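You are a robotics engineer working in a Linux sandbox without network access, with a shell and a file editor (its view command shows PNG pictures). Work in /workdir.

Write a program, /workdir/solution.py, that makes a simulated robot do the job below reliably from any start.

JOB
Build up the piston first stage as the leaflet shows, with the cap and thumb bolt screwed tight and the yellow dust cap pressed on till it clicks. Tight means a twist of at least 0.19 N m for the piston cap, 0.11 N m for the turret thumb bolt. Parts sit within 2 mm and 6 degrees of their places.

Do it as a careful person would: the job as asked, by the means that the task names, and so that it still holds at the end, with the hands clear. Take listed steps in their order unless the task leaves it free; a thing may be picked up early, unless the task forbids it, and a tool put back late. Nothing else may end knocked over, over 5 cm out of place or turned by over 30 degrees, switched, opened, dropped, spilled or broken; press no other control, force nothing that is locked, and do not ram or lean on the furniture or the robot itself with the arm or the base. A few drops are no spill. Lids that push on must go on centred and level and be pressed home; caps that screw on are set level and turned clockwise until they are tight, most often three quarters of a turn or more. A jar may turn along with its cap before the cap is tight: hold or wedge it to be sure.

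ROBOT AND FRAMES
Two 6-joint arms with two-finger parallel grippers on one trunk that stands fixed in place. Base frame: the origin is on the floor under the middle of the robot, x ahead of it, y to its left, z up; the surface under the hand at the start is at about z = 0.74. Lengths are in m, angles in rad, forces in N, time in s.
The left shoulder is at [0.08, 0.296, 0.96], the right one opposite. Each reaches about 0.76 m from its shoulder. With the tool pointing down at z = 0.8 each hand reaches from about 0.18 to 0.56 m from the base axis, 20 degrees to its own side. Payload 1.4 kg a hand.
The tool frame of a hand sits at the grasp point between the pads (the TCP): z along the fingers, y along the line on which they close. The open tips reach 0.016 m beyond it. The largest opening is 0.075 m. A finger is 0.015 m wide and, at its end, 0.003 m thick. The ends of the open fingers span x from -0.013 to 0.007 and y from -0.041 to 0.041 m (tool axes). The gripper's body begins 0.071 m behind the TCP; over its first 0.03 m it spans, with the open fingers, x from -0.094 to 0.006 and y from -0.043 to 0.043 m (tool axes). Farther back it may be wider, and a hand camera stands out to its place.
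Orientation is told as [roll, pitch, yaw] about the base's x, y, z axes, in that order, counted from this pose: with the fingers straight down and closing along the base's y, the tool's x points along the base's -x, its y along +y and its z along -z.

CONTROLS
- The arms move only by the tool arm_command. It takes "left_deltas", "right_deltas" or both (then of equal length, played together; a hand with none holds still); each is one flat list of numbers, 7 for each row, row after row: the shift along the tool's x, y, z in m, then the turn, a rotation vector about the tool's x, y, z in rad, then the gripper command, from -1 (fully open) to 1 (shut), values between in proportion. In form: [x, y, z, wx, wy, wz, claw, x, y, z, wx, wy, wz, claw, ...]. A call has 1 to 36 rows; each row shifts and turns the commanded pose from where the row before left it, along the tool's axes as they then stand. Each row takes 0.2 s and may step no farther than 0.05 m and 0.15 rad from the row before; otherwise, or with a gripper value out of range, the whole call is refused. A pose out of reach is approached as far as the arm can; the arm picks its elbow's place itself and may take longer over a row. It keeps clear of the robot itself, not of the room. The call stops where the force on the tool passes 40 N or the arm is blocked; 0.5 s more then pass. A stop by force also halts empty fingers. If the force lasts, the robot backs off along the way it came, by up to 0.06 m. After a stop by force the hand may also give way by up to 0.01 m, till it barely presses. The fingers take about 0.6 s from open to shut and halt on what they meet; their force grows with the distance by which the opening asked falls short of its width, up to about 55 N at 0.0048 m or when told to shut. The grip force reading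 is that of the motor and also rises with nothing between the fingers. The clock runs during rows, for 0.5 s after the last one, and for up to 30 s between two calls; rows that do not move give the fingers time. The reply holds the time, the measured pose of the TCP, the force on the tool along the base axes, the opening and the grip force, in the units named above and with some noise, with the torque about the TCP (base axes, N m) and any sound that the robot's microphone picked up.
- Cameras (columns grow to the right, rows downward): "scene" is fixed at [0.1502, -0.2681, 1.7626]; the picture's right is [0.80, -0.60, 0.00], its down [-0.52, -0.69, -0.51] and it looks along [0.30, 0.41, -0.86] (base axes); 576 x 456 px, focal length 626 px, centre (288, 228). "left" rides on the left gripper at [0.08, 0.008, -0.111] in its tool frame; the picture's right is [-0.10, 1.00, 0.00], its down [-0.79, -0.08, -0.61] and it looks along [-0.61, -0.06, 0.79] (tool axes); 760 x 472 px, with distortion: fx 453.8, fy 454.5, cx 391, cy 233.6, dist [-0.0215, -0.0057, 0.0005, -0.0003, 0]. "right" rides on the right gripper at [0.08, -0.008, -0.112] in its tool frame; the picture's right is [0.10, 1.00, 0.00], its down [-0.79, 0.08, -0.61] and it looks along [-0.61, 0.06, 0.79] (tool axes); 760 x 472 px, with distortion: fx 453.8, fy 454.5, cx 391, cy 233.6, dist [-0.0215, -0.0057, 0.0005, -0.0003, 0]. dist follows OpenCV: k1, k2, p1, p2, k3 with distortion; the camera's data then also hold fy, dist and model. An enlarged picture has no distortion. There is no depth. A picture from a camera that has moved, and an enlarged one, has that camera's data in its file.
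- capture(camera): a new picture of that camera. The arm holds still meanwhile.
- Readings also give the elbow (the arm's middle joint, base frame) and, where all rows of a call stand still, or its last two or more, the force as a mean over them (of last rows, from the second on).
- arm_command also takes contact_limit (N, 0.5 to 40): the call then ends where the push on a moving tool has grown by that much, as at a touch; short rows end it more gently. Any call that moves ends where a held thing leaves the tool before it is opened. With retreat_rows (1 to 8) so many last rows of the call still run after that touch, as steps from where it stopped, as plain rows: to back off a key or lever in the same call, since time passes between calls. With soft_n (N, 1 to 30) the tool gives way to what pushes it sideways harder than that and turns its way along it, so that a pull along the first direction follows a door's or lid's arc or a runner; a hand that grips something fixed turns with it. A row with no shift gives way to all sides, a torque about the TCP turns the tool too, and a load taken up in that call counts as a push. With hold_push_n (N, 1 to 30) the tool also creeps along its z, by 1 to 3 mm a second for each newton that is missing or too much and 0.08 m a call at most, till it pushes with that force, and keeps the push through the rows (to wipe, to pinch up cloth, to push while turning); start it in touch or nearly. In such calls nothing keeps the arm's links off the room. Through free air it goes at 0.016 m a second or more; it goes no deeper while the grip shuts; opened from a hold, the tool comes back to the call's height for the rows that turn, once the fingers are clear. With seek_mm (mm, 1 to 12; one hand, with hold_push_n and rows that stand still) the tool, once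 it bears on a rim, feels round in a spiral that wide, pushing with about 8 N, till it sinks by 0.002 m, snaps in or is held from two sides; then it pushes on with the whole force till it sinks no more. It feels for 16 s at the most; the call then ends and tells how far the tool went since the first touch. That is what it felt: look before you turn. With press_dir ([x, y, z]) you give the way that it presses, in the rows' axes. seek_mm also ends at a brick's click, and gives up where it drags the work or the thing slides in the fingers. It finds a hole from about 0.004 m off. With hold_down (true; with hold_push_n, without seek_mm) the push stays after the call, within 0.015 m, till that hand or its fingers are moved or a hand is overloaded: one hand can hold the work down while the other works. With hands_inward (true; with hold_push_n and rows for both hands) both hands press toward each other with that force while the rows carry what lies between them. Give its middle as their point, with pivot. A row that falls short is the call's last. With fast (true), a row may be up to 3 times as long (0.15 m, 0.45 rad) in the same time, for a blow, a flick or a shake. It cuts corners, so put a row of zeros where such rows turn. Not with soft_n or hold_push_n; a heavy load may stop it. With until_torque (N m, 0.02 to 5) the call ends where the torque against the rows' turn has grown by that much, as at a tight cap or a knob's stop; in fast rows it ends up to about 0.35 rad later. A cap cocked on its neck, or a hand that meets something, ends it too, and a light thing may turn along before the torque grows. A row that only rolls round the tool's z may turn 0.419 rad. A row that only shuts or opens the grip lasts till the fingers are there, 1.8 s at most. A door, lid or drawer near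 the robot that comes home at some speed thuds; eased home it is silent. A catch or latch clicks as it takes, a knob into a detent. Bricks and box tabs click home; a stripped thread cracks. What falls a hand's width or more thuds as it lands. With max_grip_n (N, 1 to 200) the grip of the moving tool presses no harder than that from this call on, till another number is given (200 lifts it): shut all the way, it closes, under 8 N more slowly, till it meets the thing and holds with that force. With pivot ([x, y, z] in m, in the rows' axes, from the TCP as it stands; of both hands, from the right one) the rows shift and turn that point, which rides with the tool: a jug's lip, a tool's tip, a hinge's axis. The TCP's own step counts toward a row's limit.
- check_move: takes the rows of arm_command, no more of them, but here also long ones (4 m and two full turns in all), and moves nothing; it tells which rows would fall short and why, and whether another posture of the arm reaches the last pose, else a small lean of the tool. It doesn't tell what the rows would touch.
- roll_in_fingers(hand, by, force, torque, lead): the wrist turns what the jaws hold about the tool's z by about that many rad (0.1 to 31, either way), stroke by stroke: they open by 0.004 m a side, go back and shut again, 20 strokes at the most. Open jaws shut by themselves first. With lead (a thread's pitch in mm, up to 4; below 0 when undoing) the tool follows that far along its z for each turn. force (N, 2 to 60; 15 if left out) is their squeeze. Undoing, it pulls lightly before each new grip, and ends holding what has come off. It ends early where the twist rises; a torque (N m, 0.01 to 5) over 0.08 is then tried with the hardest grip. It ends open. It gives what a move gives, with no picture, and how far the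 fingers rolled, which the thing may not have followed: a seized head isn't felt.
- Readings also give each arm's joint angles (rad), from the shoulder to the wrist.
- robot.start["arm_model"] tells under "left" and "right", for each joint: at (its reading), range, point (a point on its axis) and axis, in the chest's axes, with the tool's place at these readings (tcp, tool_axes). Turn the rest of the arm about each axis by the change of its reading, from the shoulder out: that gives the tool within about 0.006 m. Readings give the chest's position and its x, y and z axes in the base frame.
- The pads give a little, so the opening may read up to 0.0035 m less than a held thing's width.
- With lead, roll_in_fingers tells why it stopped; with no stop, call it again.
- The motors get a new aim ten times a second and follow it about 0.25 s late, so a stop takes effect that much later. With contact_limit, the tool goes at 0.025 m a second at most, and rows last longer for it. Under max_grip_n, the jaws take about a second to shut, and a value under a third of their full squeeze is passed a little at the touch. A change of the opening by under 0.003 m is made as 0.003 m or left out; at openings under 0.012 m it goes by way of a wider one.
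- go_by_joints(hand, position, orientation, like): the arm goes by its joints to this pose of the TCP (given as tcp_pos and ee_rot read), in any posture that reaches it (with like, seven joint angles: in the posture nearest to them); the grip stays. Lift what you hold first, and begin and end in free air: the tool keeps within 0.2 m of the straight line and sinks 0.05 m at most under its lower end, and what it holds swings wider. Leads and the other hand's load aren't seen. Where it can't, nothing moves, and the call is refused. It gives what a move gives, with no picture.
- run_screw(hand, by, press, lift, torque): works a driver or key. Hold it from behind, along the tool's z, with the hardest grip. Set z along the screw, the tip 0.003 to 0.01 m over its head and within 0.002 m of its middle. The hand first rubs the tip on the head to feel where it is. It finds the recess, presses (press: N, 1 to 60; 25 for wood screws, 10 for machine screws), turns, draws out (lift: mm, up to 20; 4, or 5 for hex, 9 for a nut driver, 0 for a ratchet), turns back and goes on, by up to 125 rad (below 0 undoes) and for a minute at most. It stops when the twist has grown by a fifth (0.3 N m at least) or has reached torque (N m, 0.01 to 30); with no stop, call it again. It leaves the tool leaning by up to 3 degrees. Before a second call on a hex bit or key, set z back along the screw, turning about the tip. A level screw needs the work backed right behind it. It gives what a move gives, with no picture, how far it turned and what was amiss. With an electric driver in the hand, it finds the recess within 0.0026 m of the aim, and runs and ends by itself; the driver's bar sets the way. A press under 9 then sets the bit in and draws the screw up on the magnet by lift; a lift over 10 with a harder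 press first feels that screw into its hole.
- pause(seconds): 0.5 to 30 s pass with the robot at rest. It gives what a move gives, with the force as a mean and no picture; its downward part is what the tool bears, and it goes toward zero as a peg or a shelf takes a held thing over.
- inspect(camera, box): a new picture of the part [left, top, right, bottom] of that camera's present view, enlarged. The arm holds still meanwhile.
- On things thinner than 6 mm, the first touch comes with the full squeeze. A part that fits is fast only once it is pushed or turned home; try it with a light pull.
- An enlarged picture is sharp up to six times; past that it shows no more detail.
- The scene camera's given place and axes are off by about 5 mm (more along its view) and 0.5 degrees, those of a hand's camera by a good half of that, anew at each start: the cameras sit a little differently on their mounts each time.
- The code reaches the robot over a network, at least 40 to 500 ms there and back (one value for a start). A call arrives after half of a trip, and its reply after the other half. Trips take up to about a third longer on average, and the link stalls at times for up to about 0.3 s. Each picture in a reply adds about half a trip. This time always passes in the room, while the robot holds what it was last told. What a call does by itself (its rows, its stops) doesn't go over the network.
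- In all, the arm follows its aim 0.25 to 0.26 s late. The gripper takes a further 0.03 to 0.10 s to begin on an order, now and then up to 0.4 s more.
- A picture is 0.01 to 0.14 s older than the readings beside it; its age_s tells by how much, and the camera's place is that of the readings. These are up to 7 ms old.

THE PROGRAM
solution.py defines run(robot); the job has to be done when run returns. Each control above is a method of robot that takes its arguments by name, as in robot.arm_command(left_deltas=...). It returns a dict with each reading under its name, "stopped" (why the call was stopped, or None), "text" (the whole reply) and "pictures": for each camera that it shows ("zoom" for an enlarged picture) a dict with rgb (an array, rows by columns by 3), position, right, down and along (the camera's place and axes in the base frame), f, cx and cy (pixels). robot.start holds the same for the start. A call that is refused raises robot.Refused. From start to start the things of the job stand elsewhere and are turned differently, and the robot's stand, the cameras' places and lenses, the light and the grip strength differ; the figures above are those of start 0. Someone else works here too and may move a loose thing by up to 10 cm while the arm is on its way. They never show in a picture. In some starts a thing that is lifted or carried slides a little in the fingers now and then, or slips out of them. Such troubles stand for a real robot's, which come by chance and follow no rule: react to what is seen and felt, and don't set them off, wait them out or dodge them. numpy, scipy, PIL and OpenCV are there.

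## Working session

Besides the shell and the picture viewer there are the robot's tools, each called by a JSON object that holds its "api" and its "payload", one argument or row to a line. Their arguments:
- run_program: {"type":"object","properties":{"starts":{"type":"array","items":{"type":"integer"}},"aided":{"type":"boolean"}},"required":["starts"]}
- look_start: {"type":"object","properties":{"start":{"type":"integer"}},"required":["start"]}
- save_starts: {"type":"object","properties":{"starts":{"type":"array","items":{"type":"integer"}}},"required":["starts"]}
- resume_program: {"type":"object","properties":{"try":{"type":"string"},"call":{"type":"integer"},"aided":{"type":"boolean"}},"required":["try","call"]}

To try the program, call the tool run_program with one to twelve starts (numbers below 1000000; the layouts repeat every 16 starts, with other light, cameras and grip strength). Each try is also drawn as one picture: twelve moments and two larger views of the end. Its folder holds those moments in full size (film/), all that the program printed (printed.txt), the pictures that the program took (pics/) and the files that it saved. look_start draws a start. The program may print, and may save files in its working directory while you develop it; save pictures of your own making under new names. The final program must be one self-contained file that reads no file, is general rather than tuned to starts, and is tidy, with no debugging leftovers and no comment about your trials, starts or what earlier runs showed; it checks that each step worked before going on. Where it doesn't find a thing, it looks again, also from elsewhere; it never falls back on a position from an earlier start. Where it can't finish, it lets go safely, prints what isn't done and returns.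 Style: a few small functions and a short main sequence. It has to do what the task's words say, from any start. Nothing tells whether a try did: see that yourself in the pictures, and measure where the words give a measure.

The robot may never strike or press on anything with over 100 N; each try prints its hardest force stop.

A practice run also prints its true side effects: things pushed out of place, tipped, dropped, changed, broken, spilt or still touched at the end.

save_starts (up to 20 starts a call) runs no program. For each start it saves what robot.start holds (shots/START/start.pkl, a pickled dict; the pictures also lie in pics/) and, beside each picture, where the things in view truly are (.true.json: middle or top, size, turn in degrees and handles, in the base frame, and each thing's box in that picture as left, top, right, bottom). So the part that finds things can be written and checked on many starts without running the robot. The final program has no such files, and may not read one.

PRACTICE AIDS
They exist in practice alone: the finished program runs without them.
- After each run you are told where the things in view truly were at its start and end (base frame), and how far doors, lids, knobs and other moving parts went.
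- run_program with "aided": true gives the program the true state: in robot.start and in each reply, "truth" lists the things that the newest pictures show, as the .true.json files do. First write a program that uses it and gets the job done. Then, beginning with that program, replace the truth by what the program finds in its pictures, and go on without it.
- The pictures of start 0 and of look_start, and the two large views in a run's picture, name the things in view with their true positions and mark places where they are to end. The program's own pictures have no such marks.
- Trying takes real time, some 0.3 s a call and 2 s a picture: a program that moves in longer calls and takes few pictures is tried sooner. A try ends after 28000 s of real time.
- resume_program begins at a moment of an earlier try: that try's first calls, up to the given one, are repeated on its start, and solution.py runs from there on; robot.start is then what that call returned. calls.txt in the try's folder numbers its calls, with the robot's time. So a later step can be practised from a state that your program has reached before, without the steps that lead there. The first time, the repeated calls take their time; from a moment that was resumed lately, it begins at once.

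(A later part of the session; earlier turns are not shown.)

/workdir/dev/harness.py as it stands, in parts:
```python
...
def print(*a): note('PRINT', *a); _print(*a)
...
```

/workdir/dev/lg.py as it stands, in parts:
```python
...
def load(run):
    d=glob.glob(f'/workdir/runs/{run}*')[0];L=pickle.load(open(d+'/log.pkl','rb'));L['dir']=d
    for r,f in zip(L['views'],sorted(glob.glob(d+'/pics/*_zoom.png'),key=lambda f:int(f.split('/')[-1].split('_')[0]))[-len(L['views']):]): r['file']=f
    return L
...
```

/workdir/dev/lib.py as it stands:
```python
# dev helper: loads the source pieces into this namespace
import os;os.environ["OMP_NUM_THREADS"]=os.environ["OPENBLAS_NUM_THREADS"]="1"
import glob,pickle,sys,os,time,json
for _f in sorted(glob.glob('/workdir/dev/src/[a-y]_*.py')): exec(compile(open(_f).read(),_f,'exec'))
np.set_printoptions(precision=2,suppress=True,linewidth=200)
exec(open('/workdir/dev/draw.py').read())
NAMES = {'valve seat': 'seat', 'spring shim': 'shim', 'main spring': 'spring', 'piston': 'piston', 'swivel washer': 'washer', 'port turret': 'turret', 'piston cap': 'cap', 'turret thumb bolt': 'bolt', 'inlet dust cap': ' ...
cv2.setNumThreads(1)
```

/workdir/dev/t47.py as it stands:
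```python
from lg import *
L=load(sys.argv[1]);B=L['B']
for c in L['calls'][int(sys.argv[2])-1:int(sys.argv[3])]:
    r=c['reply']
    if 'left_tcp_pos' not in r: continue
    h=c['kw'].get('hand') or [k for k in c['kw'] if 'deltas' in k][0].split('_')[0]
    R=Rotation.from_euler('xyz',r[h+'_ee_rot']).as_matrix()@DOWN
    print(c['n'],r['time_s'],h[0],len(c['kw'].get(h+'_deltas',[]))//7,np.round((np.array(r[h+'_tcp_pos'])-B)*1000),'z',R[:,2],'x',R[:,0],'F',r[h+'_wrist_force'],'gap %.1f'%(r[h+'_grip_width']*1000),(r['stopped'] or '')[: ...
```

View /workdir/m.png

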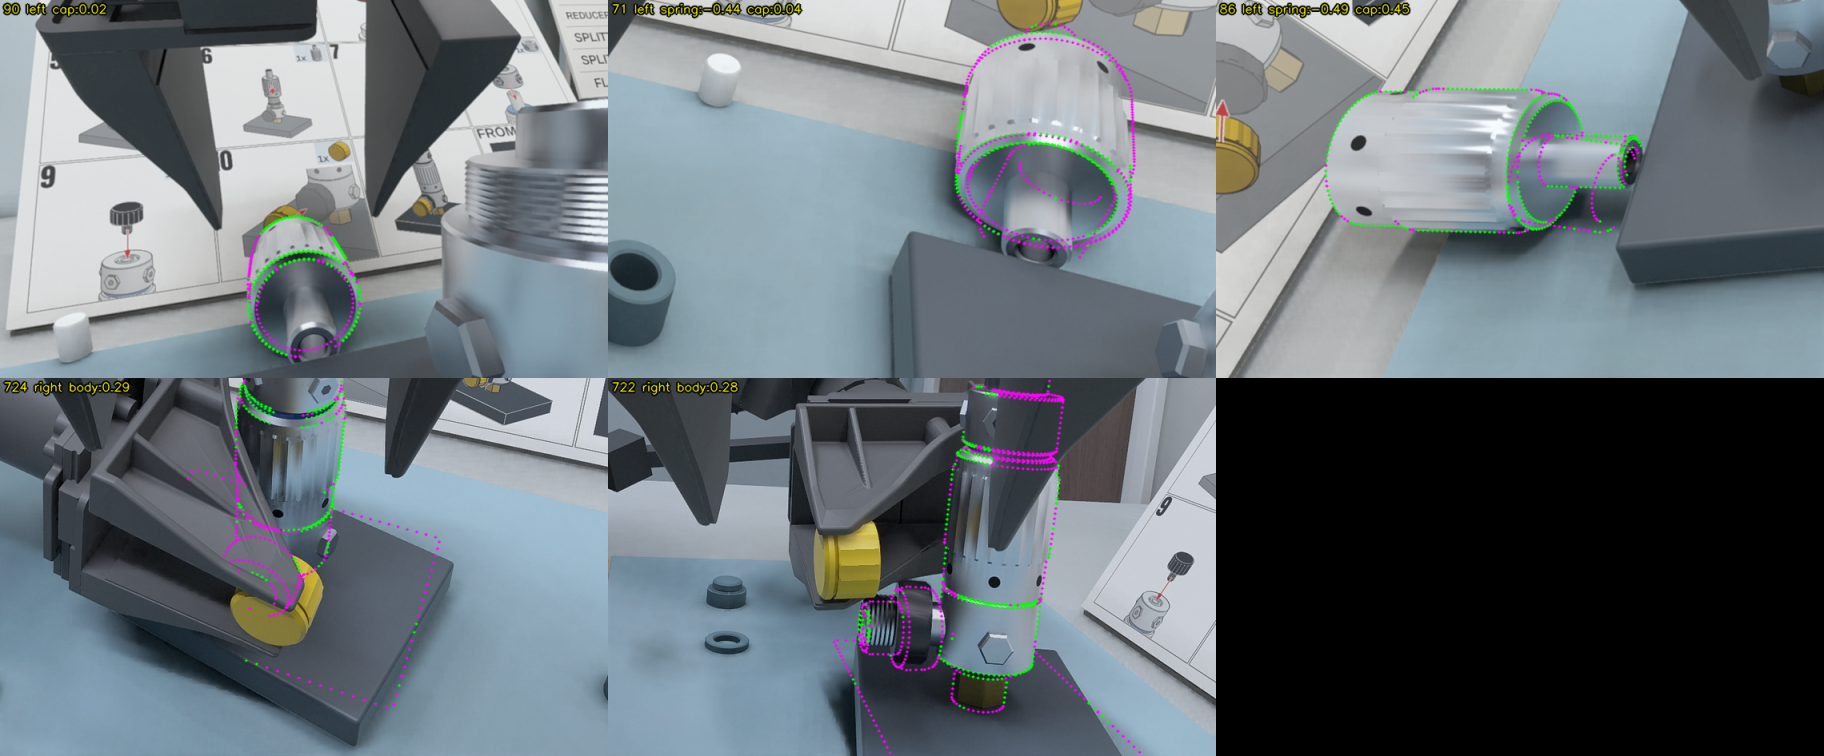

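```bash
cd /workdir/runs; for s in 64 65 66 68 69 70 72 74 76 77 78; do echo "== $s"; grep -E "turn_home|hold 200|stands_proud|TROUBLE|press " 021_start$s/log.txt | sed -E 's/^\[[0-9]+ ([0-9]+)s\] */\1 /; s/ F \[.*//; s/0\.([0-9][0-9]),/\1/g; s/0\.([0-9]),/\10/g; s/off \[[^]]*\]//' | cut -c1-150; done
```

```text
== 64
429 turn_home cap left lean 38 stroke 105 level 72.1
586 hold 200 gap 41.8  twists [-02 07 08 07 06 11 11 08 07 09 10 09 06 08 07 09 09 09 10 10 05 12 11 15 20 20 0.3]
595 hold 200 gap 41.8  twists [03 18 0.35]
601 stands_proud cap 0.26 yaws [-90.0]
839 turn_home bolt left lean 45 stroke 105 level 144.5
1063 hold 200 gap 24.5  twists [01 05 05 07 06 08 06 02 08 04 09 06 08 08 10 07 07 06 05 04 03 05 10 11 18 15 0.15]
1072 hold 200 gap 24.5  twists [00 25 23 0.36]
1077 stands_proud bolt 0.12 yaws [-90.0]
1187 stands_proud dust 0.25 yaws [-90.0]
1187 press True [(0.0425, 0.0328, True)]
== 65
552 turn_home cap right lean 8 stroke 165 level 72.2
698 hold 200 gap 41.0  twists [00 07 03 06 09 04 12 05 09 06 09 10 08 08 05 07 04 04 02 08 06 12 20 18 31 0.38]
703 stands_proud cap 0.42 yaws [-90.0]
881 turn_home bolt right lean 15 stroke 120 level 144.2
1105 hold 200 gap 25.0  twists [-03 07 00 04 05 03 06 07 04 02 04 05 07 11 06 03 10 03 05 07 05 08 05 05 06 10 13 21 16 0.2]
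1113 hold 200 gap 25.0  twists [-03 0.26]
1119 stands_proud bolt 0.06 yaws [-90.0]
1280 stands_proud dust 0.18 yaws [-90.0]
1280 press True [(0.0331, 0.042, True)]
== 66
558 turn_home cap right lean 8 stroke 165 level 72.1
715 hold 200 gap 41.9  twists [-04 -03 04 12 06 10 09 03 09 10 07 11 07 13 10 08 10 09 08 11 12 12 18 23 27 0.38]
720 stands_proud cap 0.39 yaws [-90.0]
920 turn_home bolt right lean 23 stroke 135 level 144.4
1148 hold 200 gap 24.7  twists [-01 11 05 08 04 03 06 05 04 07 07 05 06 04 05 03 08 05 07 05 06 02 06 09 16 11 19 19 23 21 0.29]
1154 stands_proud bolt 0.22 yaws [-90.0]
1277 stands_proud dust 0.25 yaws [-90.0]
1277 press True [(0.033, 0.0456, True)]
== 68
482 turn_home cap right lean 8 stroke 165 level 72.1
487 TROUBLE the fingers missed the cap
495 stands_proud cap 4.12 yaws [-90.0]
519 turn_home cap right lean 8 stroke 165 level 72.3
524 TROUBLE the fingers missed the cap
533 stands_proud cap 4.12 yaws [-90.0]
554 turn_home cap right lean 8 stroke 165 level 72.3
695 hold 200 gap 42.0  twists [-01 09 05 05 10 09 06 10 10 08 03 05 10 06 08 08 08 07 09 07 06 05 09 11 19 24 29 30 0.38]
700 stands_proud cap 0.24 yaws [-90.0]
914 turn_home bolt right lean 23 stroke 105 level 144.4
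1137 hold 200 gap 24.9  twists [01 06 06 04 05 08 08 07 07 05 07 11 10 05 07 06 01 07 11 16 20 22 23 22 0.3]
1142 stands_proud bolt 0.29 yaws [-90.0]
1242 stands_proud dust 0.26 yaws [-90.0]
1242 press True [(0.033, 0.0456, True)]
== 69
406 turn_home cap left lean 8 stroke 165 level 71.9
411 TROUBLE the fingers missed the cap
419 stands_proud cap 4.38 yaws [-90.0]
439 turn_home cap left lean 8 stroke 165 level 72.6
574 hold 200 gap 41.0  twists [-01 10 07 07 06 06 10 10 06 09 06 05 05 04 08 11 07 06 08 10 08 11 19 26 30 0.35]
579 stands_proud cap 0.66 yaws [-90.0]
745 turn_home bolt left lean 23 stroke 120 level 144.4
955 hold 200 gap 24.5  twists [-03 02 00 04 04 04 08 08 04 06 08 09 08 05 07 05 07 04 05 05 07 04 08 12 14 17 18 17 22 0.33]
960 stands_proud bolt 0.05 yaws [-90.0]
1080 stands_proud dust 0.22 yaws [-90.0]
1080 press True [(0.0423, 0.033, True)]
== 70
491 turn_home cap right lean 23 stroke 120 level 72.2
638 hold 200 gap 41.6  twists [00 07 08 03 07 07 08 05 03 08 07 04 05 06 06 11 08 08 08 10 08 06 16 12 22 0.34]
644 stands_proud cap 0.48 yaws [-90.0]
836 turn_home bolt right lean 38 stroke 120 level 144.1
1040 hold 200 gap 24.2  twists [-02 08 04 03 05 08 08 03 04 09 06 09 05 06 04 12 10 02 09 09 06 03 06 05 06 07 05 05 04 0.04]
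1053 hold 200 gap 24.7  twists [-06 06 09 13 17 21 19 21 20 0.32]
1058 stands_proud bolt -0.33 yaws [-90.0]
1151 stands_proud dust 0.27 yaws [-90.0]
1151 press True [(0.033, 0.0455, True)]
== 72
465 turn_home cap right lean 8 stroke 165 level 72.1
608 hold 200 gap 40.9  twists [-07 03 06 07 10 08 08 07 06 11 06 05 03 10 10 10 08 07 03 08 09 15 21 21 29 0.34]
612 stands_proud cap 0.19 yaws [-90.0]
782 turn_home bolt right lean 15 stroke 120 level 144.0
995 hold 200 gap 24.4  twists [-03 02 05 05 08 -01 07 12 01 05 08 03 01 07 08 05 03 09 07 05 02 08 06 06 00 07 04 08 09 0.02]
1011 hold 200 gap 24.4  twists [-02 12 04 05 04 09 08 10 15 19 22 21 20 0.31]
1016 stands_proud bolt -0.03 yaws [-90.0]
1130 stands_proud dust 0.19 yaws [-90.0]
1130 press True [(0.033, 0.0422, True)]
== 74
623 turn_home cap right lean 8 stroke 165 level 72.2
789 hold 200 gap 40.8  twists [01 09 09 03 08 09 07 08 08 05 08 13 08 07 08 06 09 06 09 06 10 12 16 23 31 30 0.36]
794 stands_proud cap 0.42 yaws [-90.0]
1022 turn_home bolt right lean 8 stroke 165 level 144.1
1263 hold 200 gap 24.9  twists [-05 04 05 07 07 04 06 02 03 03 05 02 05 07 04 07 07 04 05 04 08 08 03 06 03 07 03 07 04 08 06 05 12 09 12 19 19 23 21 
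1270 stands_proud bolt 0.19 yaws [-90.0]
1493 stands_proud dust 0.18 yaws [-90.0]
1493 press True [(0.033, 0.0456, True)]
== 76
530 turn_home cap right lean 8 stroke 165 level 72.2
682 hold 200 gap 40.8  twists [-04 11 08 05 07 07 07 07 08 11 04 07 08 12 05 12 07 09 09 09 10 10 10 17 21 28 31 0.39]
686 stands_proud cap -0.03 yaws [-90.0]
872 turn_home bolt right lean 8 stroke 165 level 144.3
1083 hold 200 gap 24.4  twists [02 05 04 08 08 09 06 08 07 08 03 10 03 02 06 08 05 06 06 04 05 06 08 13 15 20 20 23 0.35]
1088 stands_proud bolt -0.13 yaws [-90.0]
1290 stands_proud dust 0.18 yaws [-90.0]
1290 press True [(0.0328, 0.0424, True)]
== 77
476 turn_home cap left lean 15 stroke 165 level 72.1
483 TROUBLE the fingers missed the cap
491 stands_proud cap 4.28 yaws [-90.0]
513 turn_home cap left lean 15 stroke 165 level 72.5
520 TROUBLE the fingers missed the cap
529 stands_proud cap 4.28 yaws [-90.0]
550 turn_home cap left lean 15 stroke 165 level 72.5
696 hold 200 gap 42.2  twists [-02 10 09 08 07 09 08 04 09 10 10 11 06 06 10 11 06 05 11 07 12 12 11 10 16 21 24 32 0.34]
702 stands_proud cap 0.48 yaws [-90.0]
891 turn_home bolt left lean 23 stroke 105 level 144.2
1125 hold 200 gap 24.7  twists [-03 07 08 13 04 00 10 09 09 08 09 05 05 06 07 02 04 06 10 06 05 08 14 13 17 24 0.27]
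1130 stands_proud bolt -0.08 yaws [-90.0]
1266 stands_proud dust 0.29 yaws [-90.0]
1266 press True [(0.0426, 0.0331, True)]
== 78
704 turn_home cap right lean 8 stroke 165 level 72.1
849 hold 200 gap 42.0  twists [-04 03 08 07 05 07 05 08 05 09 06 07 09 06 08 08 06 07 04 05 11 13 21 21 26 33 0.4]
854 stands_proud cap 0.39 yaws [-90.0]
1021 turn_home bolt right lean 15 stroke 120 level 144.2
1242 hold 200 gap 24.3  twists [00 05 07 10 02 02 03 04 06 10 04 08 05 06 06 03 05 05 08 08 05 06 04 10 10 14 17 19 22 0.17]
1249 hold 200 gap 24.3  twists [-01 0.31]
1254 stands_proud bolt -0.20 yaws [-90.0]
```

```bash
cd /workdir/runs; for s in 68 69 77; do grep -B4 -A2 "TROUBLE" 021_start$s/log.txt | cut -c1-170 | head -9; done; grep "hold 22" 021_start65/log.txt | head -4 | cut -c1-150; n=$(grep -m1 TROUBLE 021_start69/log.txt | sed -E 's/^\[([0-9]+).*/\1/'); cd ../dev; python3 t47.py 021_start69 $((n-9)) $((n+2));  python3 - <<E
from lg import *
L=load('021_start69')
for c in L['calls'][$n-3:$n]: print(c['n'],c['kw'].get('max_grip_n'),c['reply']['left_finger_force'],c['reply']['text'][-200:].split('\n')[-1][:100])
E
```

```text
[283 468s] sight 0.60 [0.32 1.73 0.76] yaws [-90.0] [-174.0] [-74.0]
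[285 470s] sight 0.60 [-0.56  0.63  1.85] yaws [-90.0] [-174.0] [-74.0]
[291 482s]   settle 6 [11.79  8.89 34.91]
[291 482s] turn_home cap right lean 8 stroke 165 level 72.1
[294 487s] TROUBLE the fingers missed the cap
[294 487s]   hold 22 gap 16.0 off [-2.8  0.5 32.1] twists [-0.04] F [-3.8, -0.4, 25.7]
[298 495s] seen_at_place cap right 72.32 sc 0.61 true [-0.  0. 72.]
--
[304 506s] sight 0.55 [-1.13  0.65  1.28] yaws [-90.0] [-174.0] [-74.0]
[265 393s] sight 0.47 [-0.43 -1.   -0.48] yaws [-90.0] [-167.0] [54.0]
[267 395s] sight 0.47 [0.32 0.24 1.3 ] yaws [-90.0] [-167.0] [54.0]
[273 406s]   settle 6 [15.06 -4.59 34.87]
[273 406s] turn_home cap left lean 8 stroke 165 level 71.9
[276 411s] TROUBLE the fingers missed the cap
[276 411s]   hold 22 gap 13.8 off [ 4.   5.7 29.4] twists [0.02] F [-0.4, 4.5, 28.1]
[280 419s] seen_at_place cap left 72.58 sc 0.58 true [-0.  0. 72.]
[279 462s] sight 0.48 [-0.28 -0.14 -0.07] yaws [-90.0] [109.0] [-74.0]
[281 464s] sight 0.51 [-1.64 -1.18  1.23] yaws [-90.0] [109.0] [-74.0]
[287 476s]   settle 6 [10.56 -9.3  35.66]
[287 476s] turn_home cap left lean 15 stroke 165 level 72.1
[290 483s] TROUBLE the fingers missed the cap
[290 483s]   hold 22 gap 16.0 off [ 0.5  1.7 33.9] twists [-0.04] F [-2.1, 2.4, 26.1]
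[294 491s] seen_at_place cap left 72.48 sc 0.58 true [-0.  0. 72.]
--
[297 499s] sight 0.53 [-0.85  0.01  1.5 ] yaws [-90.0] [108.0] [-74.0]
[324 561s]   hold 22 gap 42.5 off [-0.3  0.2 -1.4] twists [0.0, 0.09] F [3.0, 1.6, -1.6]
[328 575s]   hold 22 gap 41.0 off [-1.7  1.3  2.8] twists [0.03, 0.09] F [2.2, 1.0, 0.2]
[332 589s]   hold 22 gap 42.5 off [-1.4  0.8  1.7] twists [-0.07, 0.1] F [1.1, 0.4, -0.7]
[336 603s]   hold 22 gap 41.0 off [-1.2  1.2  1.7] twists [-0.01, 0.09] F [1.0, 0.3, 0.3]
268 397.1 l 6 [ 18.  -4. 147.] z [ 0.17  0.04 -0.98] x [-0.69 -0.71 -0.15] F [0.4, 0.6, 13.9] gap 55.0 
269 398.9 l 6 [ 17.  -4. 146.] z [ 0.17  0.04 -0.98] x [-0.69 -0.71 -0.15] F [-0.9, 1.4, 18.3] gap 54.8 
270 400.7 l 6 [ 17.  -4. 145.] z [ 0.16  0.04 -0.99] x [-0.69 -0.71 -0.14] F [1.1, 0.7, 23.3] gap 54.8 
271 402.5 l 6 [ 16.  -4. 144.] z [ 0.16  0.04 -0.99] x [-0.68 -0.72 -0.14] F [1.3, 2.7, 24.2] gap 54.8 
272 404.2 l 6 [ 15.  -4. 143.] z [ 0.16  0.04 -0.99] x [-0.68 -0.72 -0.14] F [2.3, 2.0, 27.9] gap 54.8 
273 406.0 l 6 [ 15.  -3. 143.] z [ 0.16  0.04 -0.99] x [-0.68 -0.72 -0.14] F [2.0, 2.4, 29.8] gap 54.8 
274 406.8 l 1 [ 15.  -3. 142.] z [ 0.15  0.04 -0.99] x [-0.68 -0.72 -0.14] F [2.0, 3.1, 28.8] gap 54.8 
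275 407.8 l 2 [ 15.  -3. 141.] z [ 0.16  0.04 -0.99] x [-0.68 -0.72 -0.14] F [1.3, 2.2, 29.6] gap 54.8 
276 410.9 l 1 [  5.   7. 138.] z [ 0.11  0.07 -0.99] x [-0.69 -0.71 -0.13] F [-0.4, 4.5, 28.1] gap 13.8 
277 411.9 l 1 [ 20.  -7. 141.] z [ 0.17  0.01 -0.99] x [-0.69 -0.72 -0.13] F [0.3, 2.6, 27.7] gap 60.0 
278 413.5 l 5 [ 14.  -9. 148.] z [ 0.15  0.04 -0.99] x [-0.7  -0.7  -0.13] F [-2.4, 2.7, 0.5] gap 60.2 
274 None 0.0 chest axes: [[1.0, 0.0, 0.0004], [0.0, 1.0, 0.0], [-0.0004, 0.0, 1.0]]
275 None 0.0 chest axes: [[1.0, 0.0, 0.0004], [0.0, 1.0, 0.0], [-0.0004, 0.0, 1.0]]
276 22 21.9 chest axes: [[1.0, 0.0, 0.0004], [0.0, 1.0, 0.0], [-0.0004, 0.0, 1.0]]
```

```bash
cd /workdir/runs; for s in 65 66 68 70 72; do echo "== $s"; grep -B5 -A3 "PRINT" 021_start$s/log.txt | grep -v "station" | cut -c1-175; done
```

```text
== 65
[159 269s] watch xyz [ 0.02 -0.24 81.06] tilt [-0.64  0.8 ] load [ 2.06  0.1  23.04] 1 sc [0.51] err [-0.1 -0.  -0.9]
[162 273s] seen_at_place spring left 79.58 sc 0.37 true [ 0.  0. 81.]
[162 273s] CHECKPOINT spring
[162 273s] plan piston right lean 15 w 33 cost 0.14 None
[167 284s]   recognise piston -0.78 [-190. -130.    7.] [0.97 0.01 0.25] err [-67.2  72.7  -6.9]
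[167 284s] PRINT trying again: the piston is not where it was
[172 293s]   recognise piston 0.57 [-128. -208.   12.] [ 0.95 -0.03  0.3 ] err [-0.9 -4.8  0.1]
== 66
[168 306s]   settle 2 [-1.4   1.13 -2.27]
[171 310s]   creep [-0.   -0.   -9.73] went [ 0.84 -1.27 -8.77]
[173 313s] set_down piston
[173 313s] plan piston right lean -75 w 33 cost 0.59 None
[178 325s]   recognise piston 0.63 [-125. -184.   11.] [ 0.68 -0.67  0.29] err [-4.2  1.1 -0.6]
[178 325s] PRINT trying again: the piston lies at another angle
[178 325s] plan piston right lean -52 w 33 cost 0.36 None
[181 329s]   recognise piston 0.59 [-125. -184.   11.] [ 0.68 -0.67  0.29] err [-3.7  1.4 -0.5]
[182 333s]   settle 1 [ 0.26 -0.9   0.19]
== 68
[294 487s]   hold 22 gap 16.0 off [-2.8  0.5 32.1] twists [-0.04] F [-3.8, -0.4, 25.7]
[298 495s] seen_at_place cap right 72.32 sc 0.61 true [-0.  0. 72.]
[298 495s] stands_proud cap 4.12 yaws [-90.0]
[298 495s] screw cap False
[300 503s]   ! stopped in row 28 (right hand): the force on the tool passed its limit at 40 N (the readings are from after the stop); the commanded pose is now the measured on
[301 503s] PRINT trying again: stopped in row 28 (right hand): the force on the tool passed its limit at 40 N (the readings are from after the stop); the commanded pose is now
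[304 506s] sight 0.55 [-1.13  0.65  1.28] yaws [-90.0] [-174.0] [-74.0]
[306 508s] sight 0.54 [-0.12  1.12  4.62] yaws [-90.0] [-174.0] [-74.0]
[312 519s]   settle 6 [-9.86 -8.1  30.6 ]
--
[449 773s]   recognise turret 0.59 [-178.  -33.    8.] [-0.44  0.    0.9 ] err [-2.8 -0.2  1. ]
[451 777s]   settle 2 [ 0.52 -0.58  1.19]
[452 779s]   creep [  0.    -0.08 -15.19] went [ -0.74  -0.24 -15.78]
[454 782s] pick gap 36.70 of 37.80
[455 784s]   ! heard: thud stopped in row 5 (right hand): the held thing left the tool; the commanded pose is now the measured one
[456 785s] PRINT trying again: stopped in row 5 (right hand): the held thing left the tool; the commanded pose is now the measured one
[458 788s] put_away right
[463 796s]   recognise turret 0.49 [-165.  -25.   12.] [ 0. -0.  1.] err [-6.8  2.   1.2]
== 70
[238 389s] watch xyz [ 0.58 -0.16 74.14] tilt [0.33 0.38] load [20.95 -0.36 44.4 ] -22 sc [0.68] err [-0.3 -0.  -0.4]
[241 392s] seen_at_place piston right 73.87 sc 0.70 true [-0.   0.  73.5]
[241 392s] CHECKPOINT piston
[241 392s] plan cap right lean 60 w 43 cost 0.51 None
[246 403s]   recognise cap 0.28 [-106.   51.   20.] [-0.31  0.95  0.  ] err [-8.7 29.  -1.2]
[246 403s] PRINT trying again: the cap lies at another angle
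[246 403s] plan cap right lean -75 w 43 cost 0.68 None
[249 409s]   recognise cap 0.61 [-98.  22.  20.] [ 0.3  -0.95 -0.  ] err [-0.8  0.4 -1.2]
[249 409s] PRINT trying again: the cap lies at another angle
[249 409s] plan cap right lean 75 w 43 cost 1.40 None
[252 415s]   recognise cap 0.49 [-97.  22.  20.] [ 0.3  -0.95  0.  ] err [ 0.2  0.2 -1.3]
[253 418s]   settle 1 [-0.56 -0.9  -0.47]
== 72
[87 151s]   settle 1 [-0.14  0.1  -0.42]
[89 151s] watch xyz [-0.47  0.93 88.77] tilt [ 0.16 -0.19] load [ 4.38  0.03 19.76] -19 sc [0.42] err [ 0.6 -0.1 -0.2]
[91 156s]   settle 2 [ 0.27  0.26 -2.2 ]
[93 156s] watch xyz [ 0.03 -0.42 87.15] tilt [0.06 0.07] load [ 4.52  0.02 19.42] -19 sc [0.51] err [ 0.  -0.4  0.2]
[96 159s]   creep [-0.   -0.   -7.15] went [ 0.08  0.18 -4.35]
[98 159s] PRINT trying again: the seat is not seen in the fingers
[101 168s]   settle 1 [-0.9   1.02 -0.03]
[105 172s]   creep [ -0.    -0.   -11.97] went [ 0.47 -1.07 -9.97]
[107 174s] set_down seat
```

```bash
cd /workdir && wc -l dev/src/* && ls runs | tail -30
```

```text
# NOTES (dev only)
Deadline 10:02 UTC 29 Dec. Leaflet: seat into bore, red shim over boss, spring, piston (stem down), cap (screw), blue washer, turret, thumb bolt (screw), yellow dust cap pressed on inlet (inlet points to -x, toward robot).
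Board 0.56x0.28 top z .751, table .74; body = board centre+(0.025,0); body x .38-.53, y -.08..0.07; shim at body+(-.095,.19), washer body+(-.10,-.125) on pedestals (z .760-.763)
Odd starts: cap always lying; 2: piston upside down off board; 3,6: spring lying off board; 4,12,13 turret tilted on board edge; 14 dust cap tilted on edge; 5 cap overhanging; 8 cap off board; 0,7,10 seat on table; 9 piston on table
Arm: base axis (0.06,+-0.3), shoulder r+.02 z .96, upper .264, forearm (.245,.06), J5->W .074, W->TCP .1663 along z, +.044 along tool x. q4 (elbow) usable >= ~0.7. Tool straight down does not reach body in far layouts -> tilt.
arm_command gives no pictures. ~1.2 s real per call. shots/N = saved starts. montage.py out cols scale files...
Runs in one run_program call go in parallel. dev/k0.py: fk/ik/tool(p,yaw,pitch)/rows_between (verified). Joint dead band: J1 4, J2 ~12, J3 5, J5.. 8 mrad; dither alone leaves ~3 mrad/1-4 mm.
Start 10: left hand stayed 115 mm above command while next to the right hand (cause not shown; maybe self-collision avoidance + command reset).
  222 dev/src/a_geom.py
   38 dev/src/b_shapes.py
  200 dev/src/c_vision.py
  208 dev/src/d_arm.py
  160 dev/src/e_cell.py
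  163 dev/src/f_plan.py
  137 dev/src/g_find.py
  207 dev/src/h_work.py
  113 dev/src/i_fasten.py
   86 dev/src/j_main.py
 1534 total
017_start45
017_start47
018_start0
018_start1
019_start2
019_start3
020_start48
020_start49
020_start50
020_start51
020_start52
020_start53
020_start54
020_start55
020_start56
020_start58
020_start60
020_start62
021_start64
021_start65
021_start66
021_start67
021_start68
021_start69
021_start70
021_start72
021_start74
021_start76
021_start77
021_start78
```

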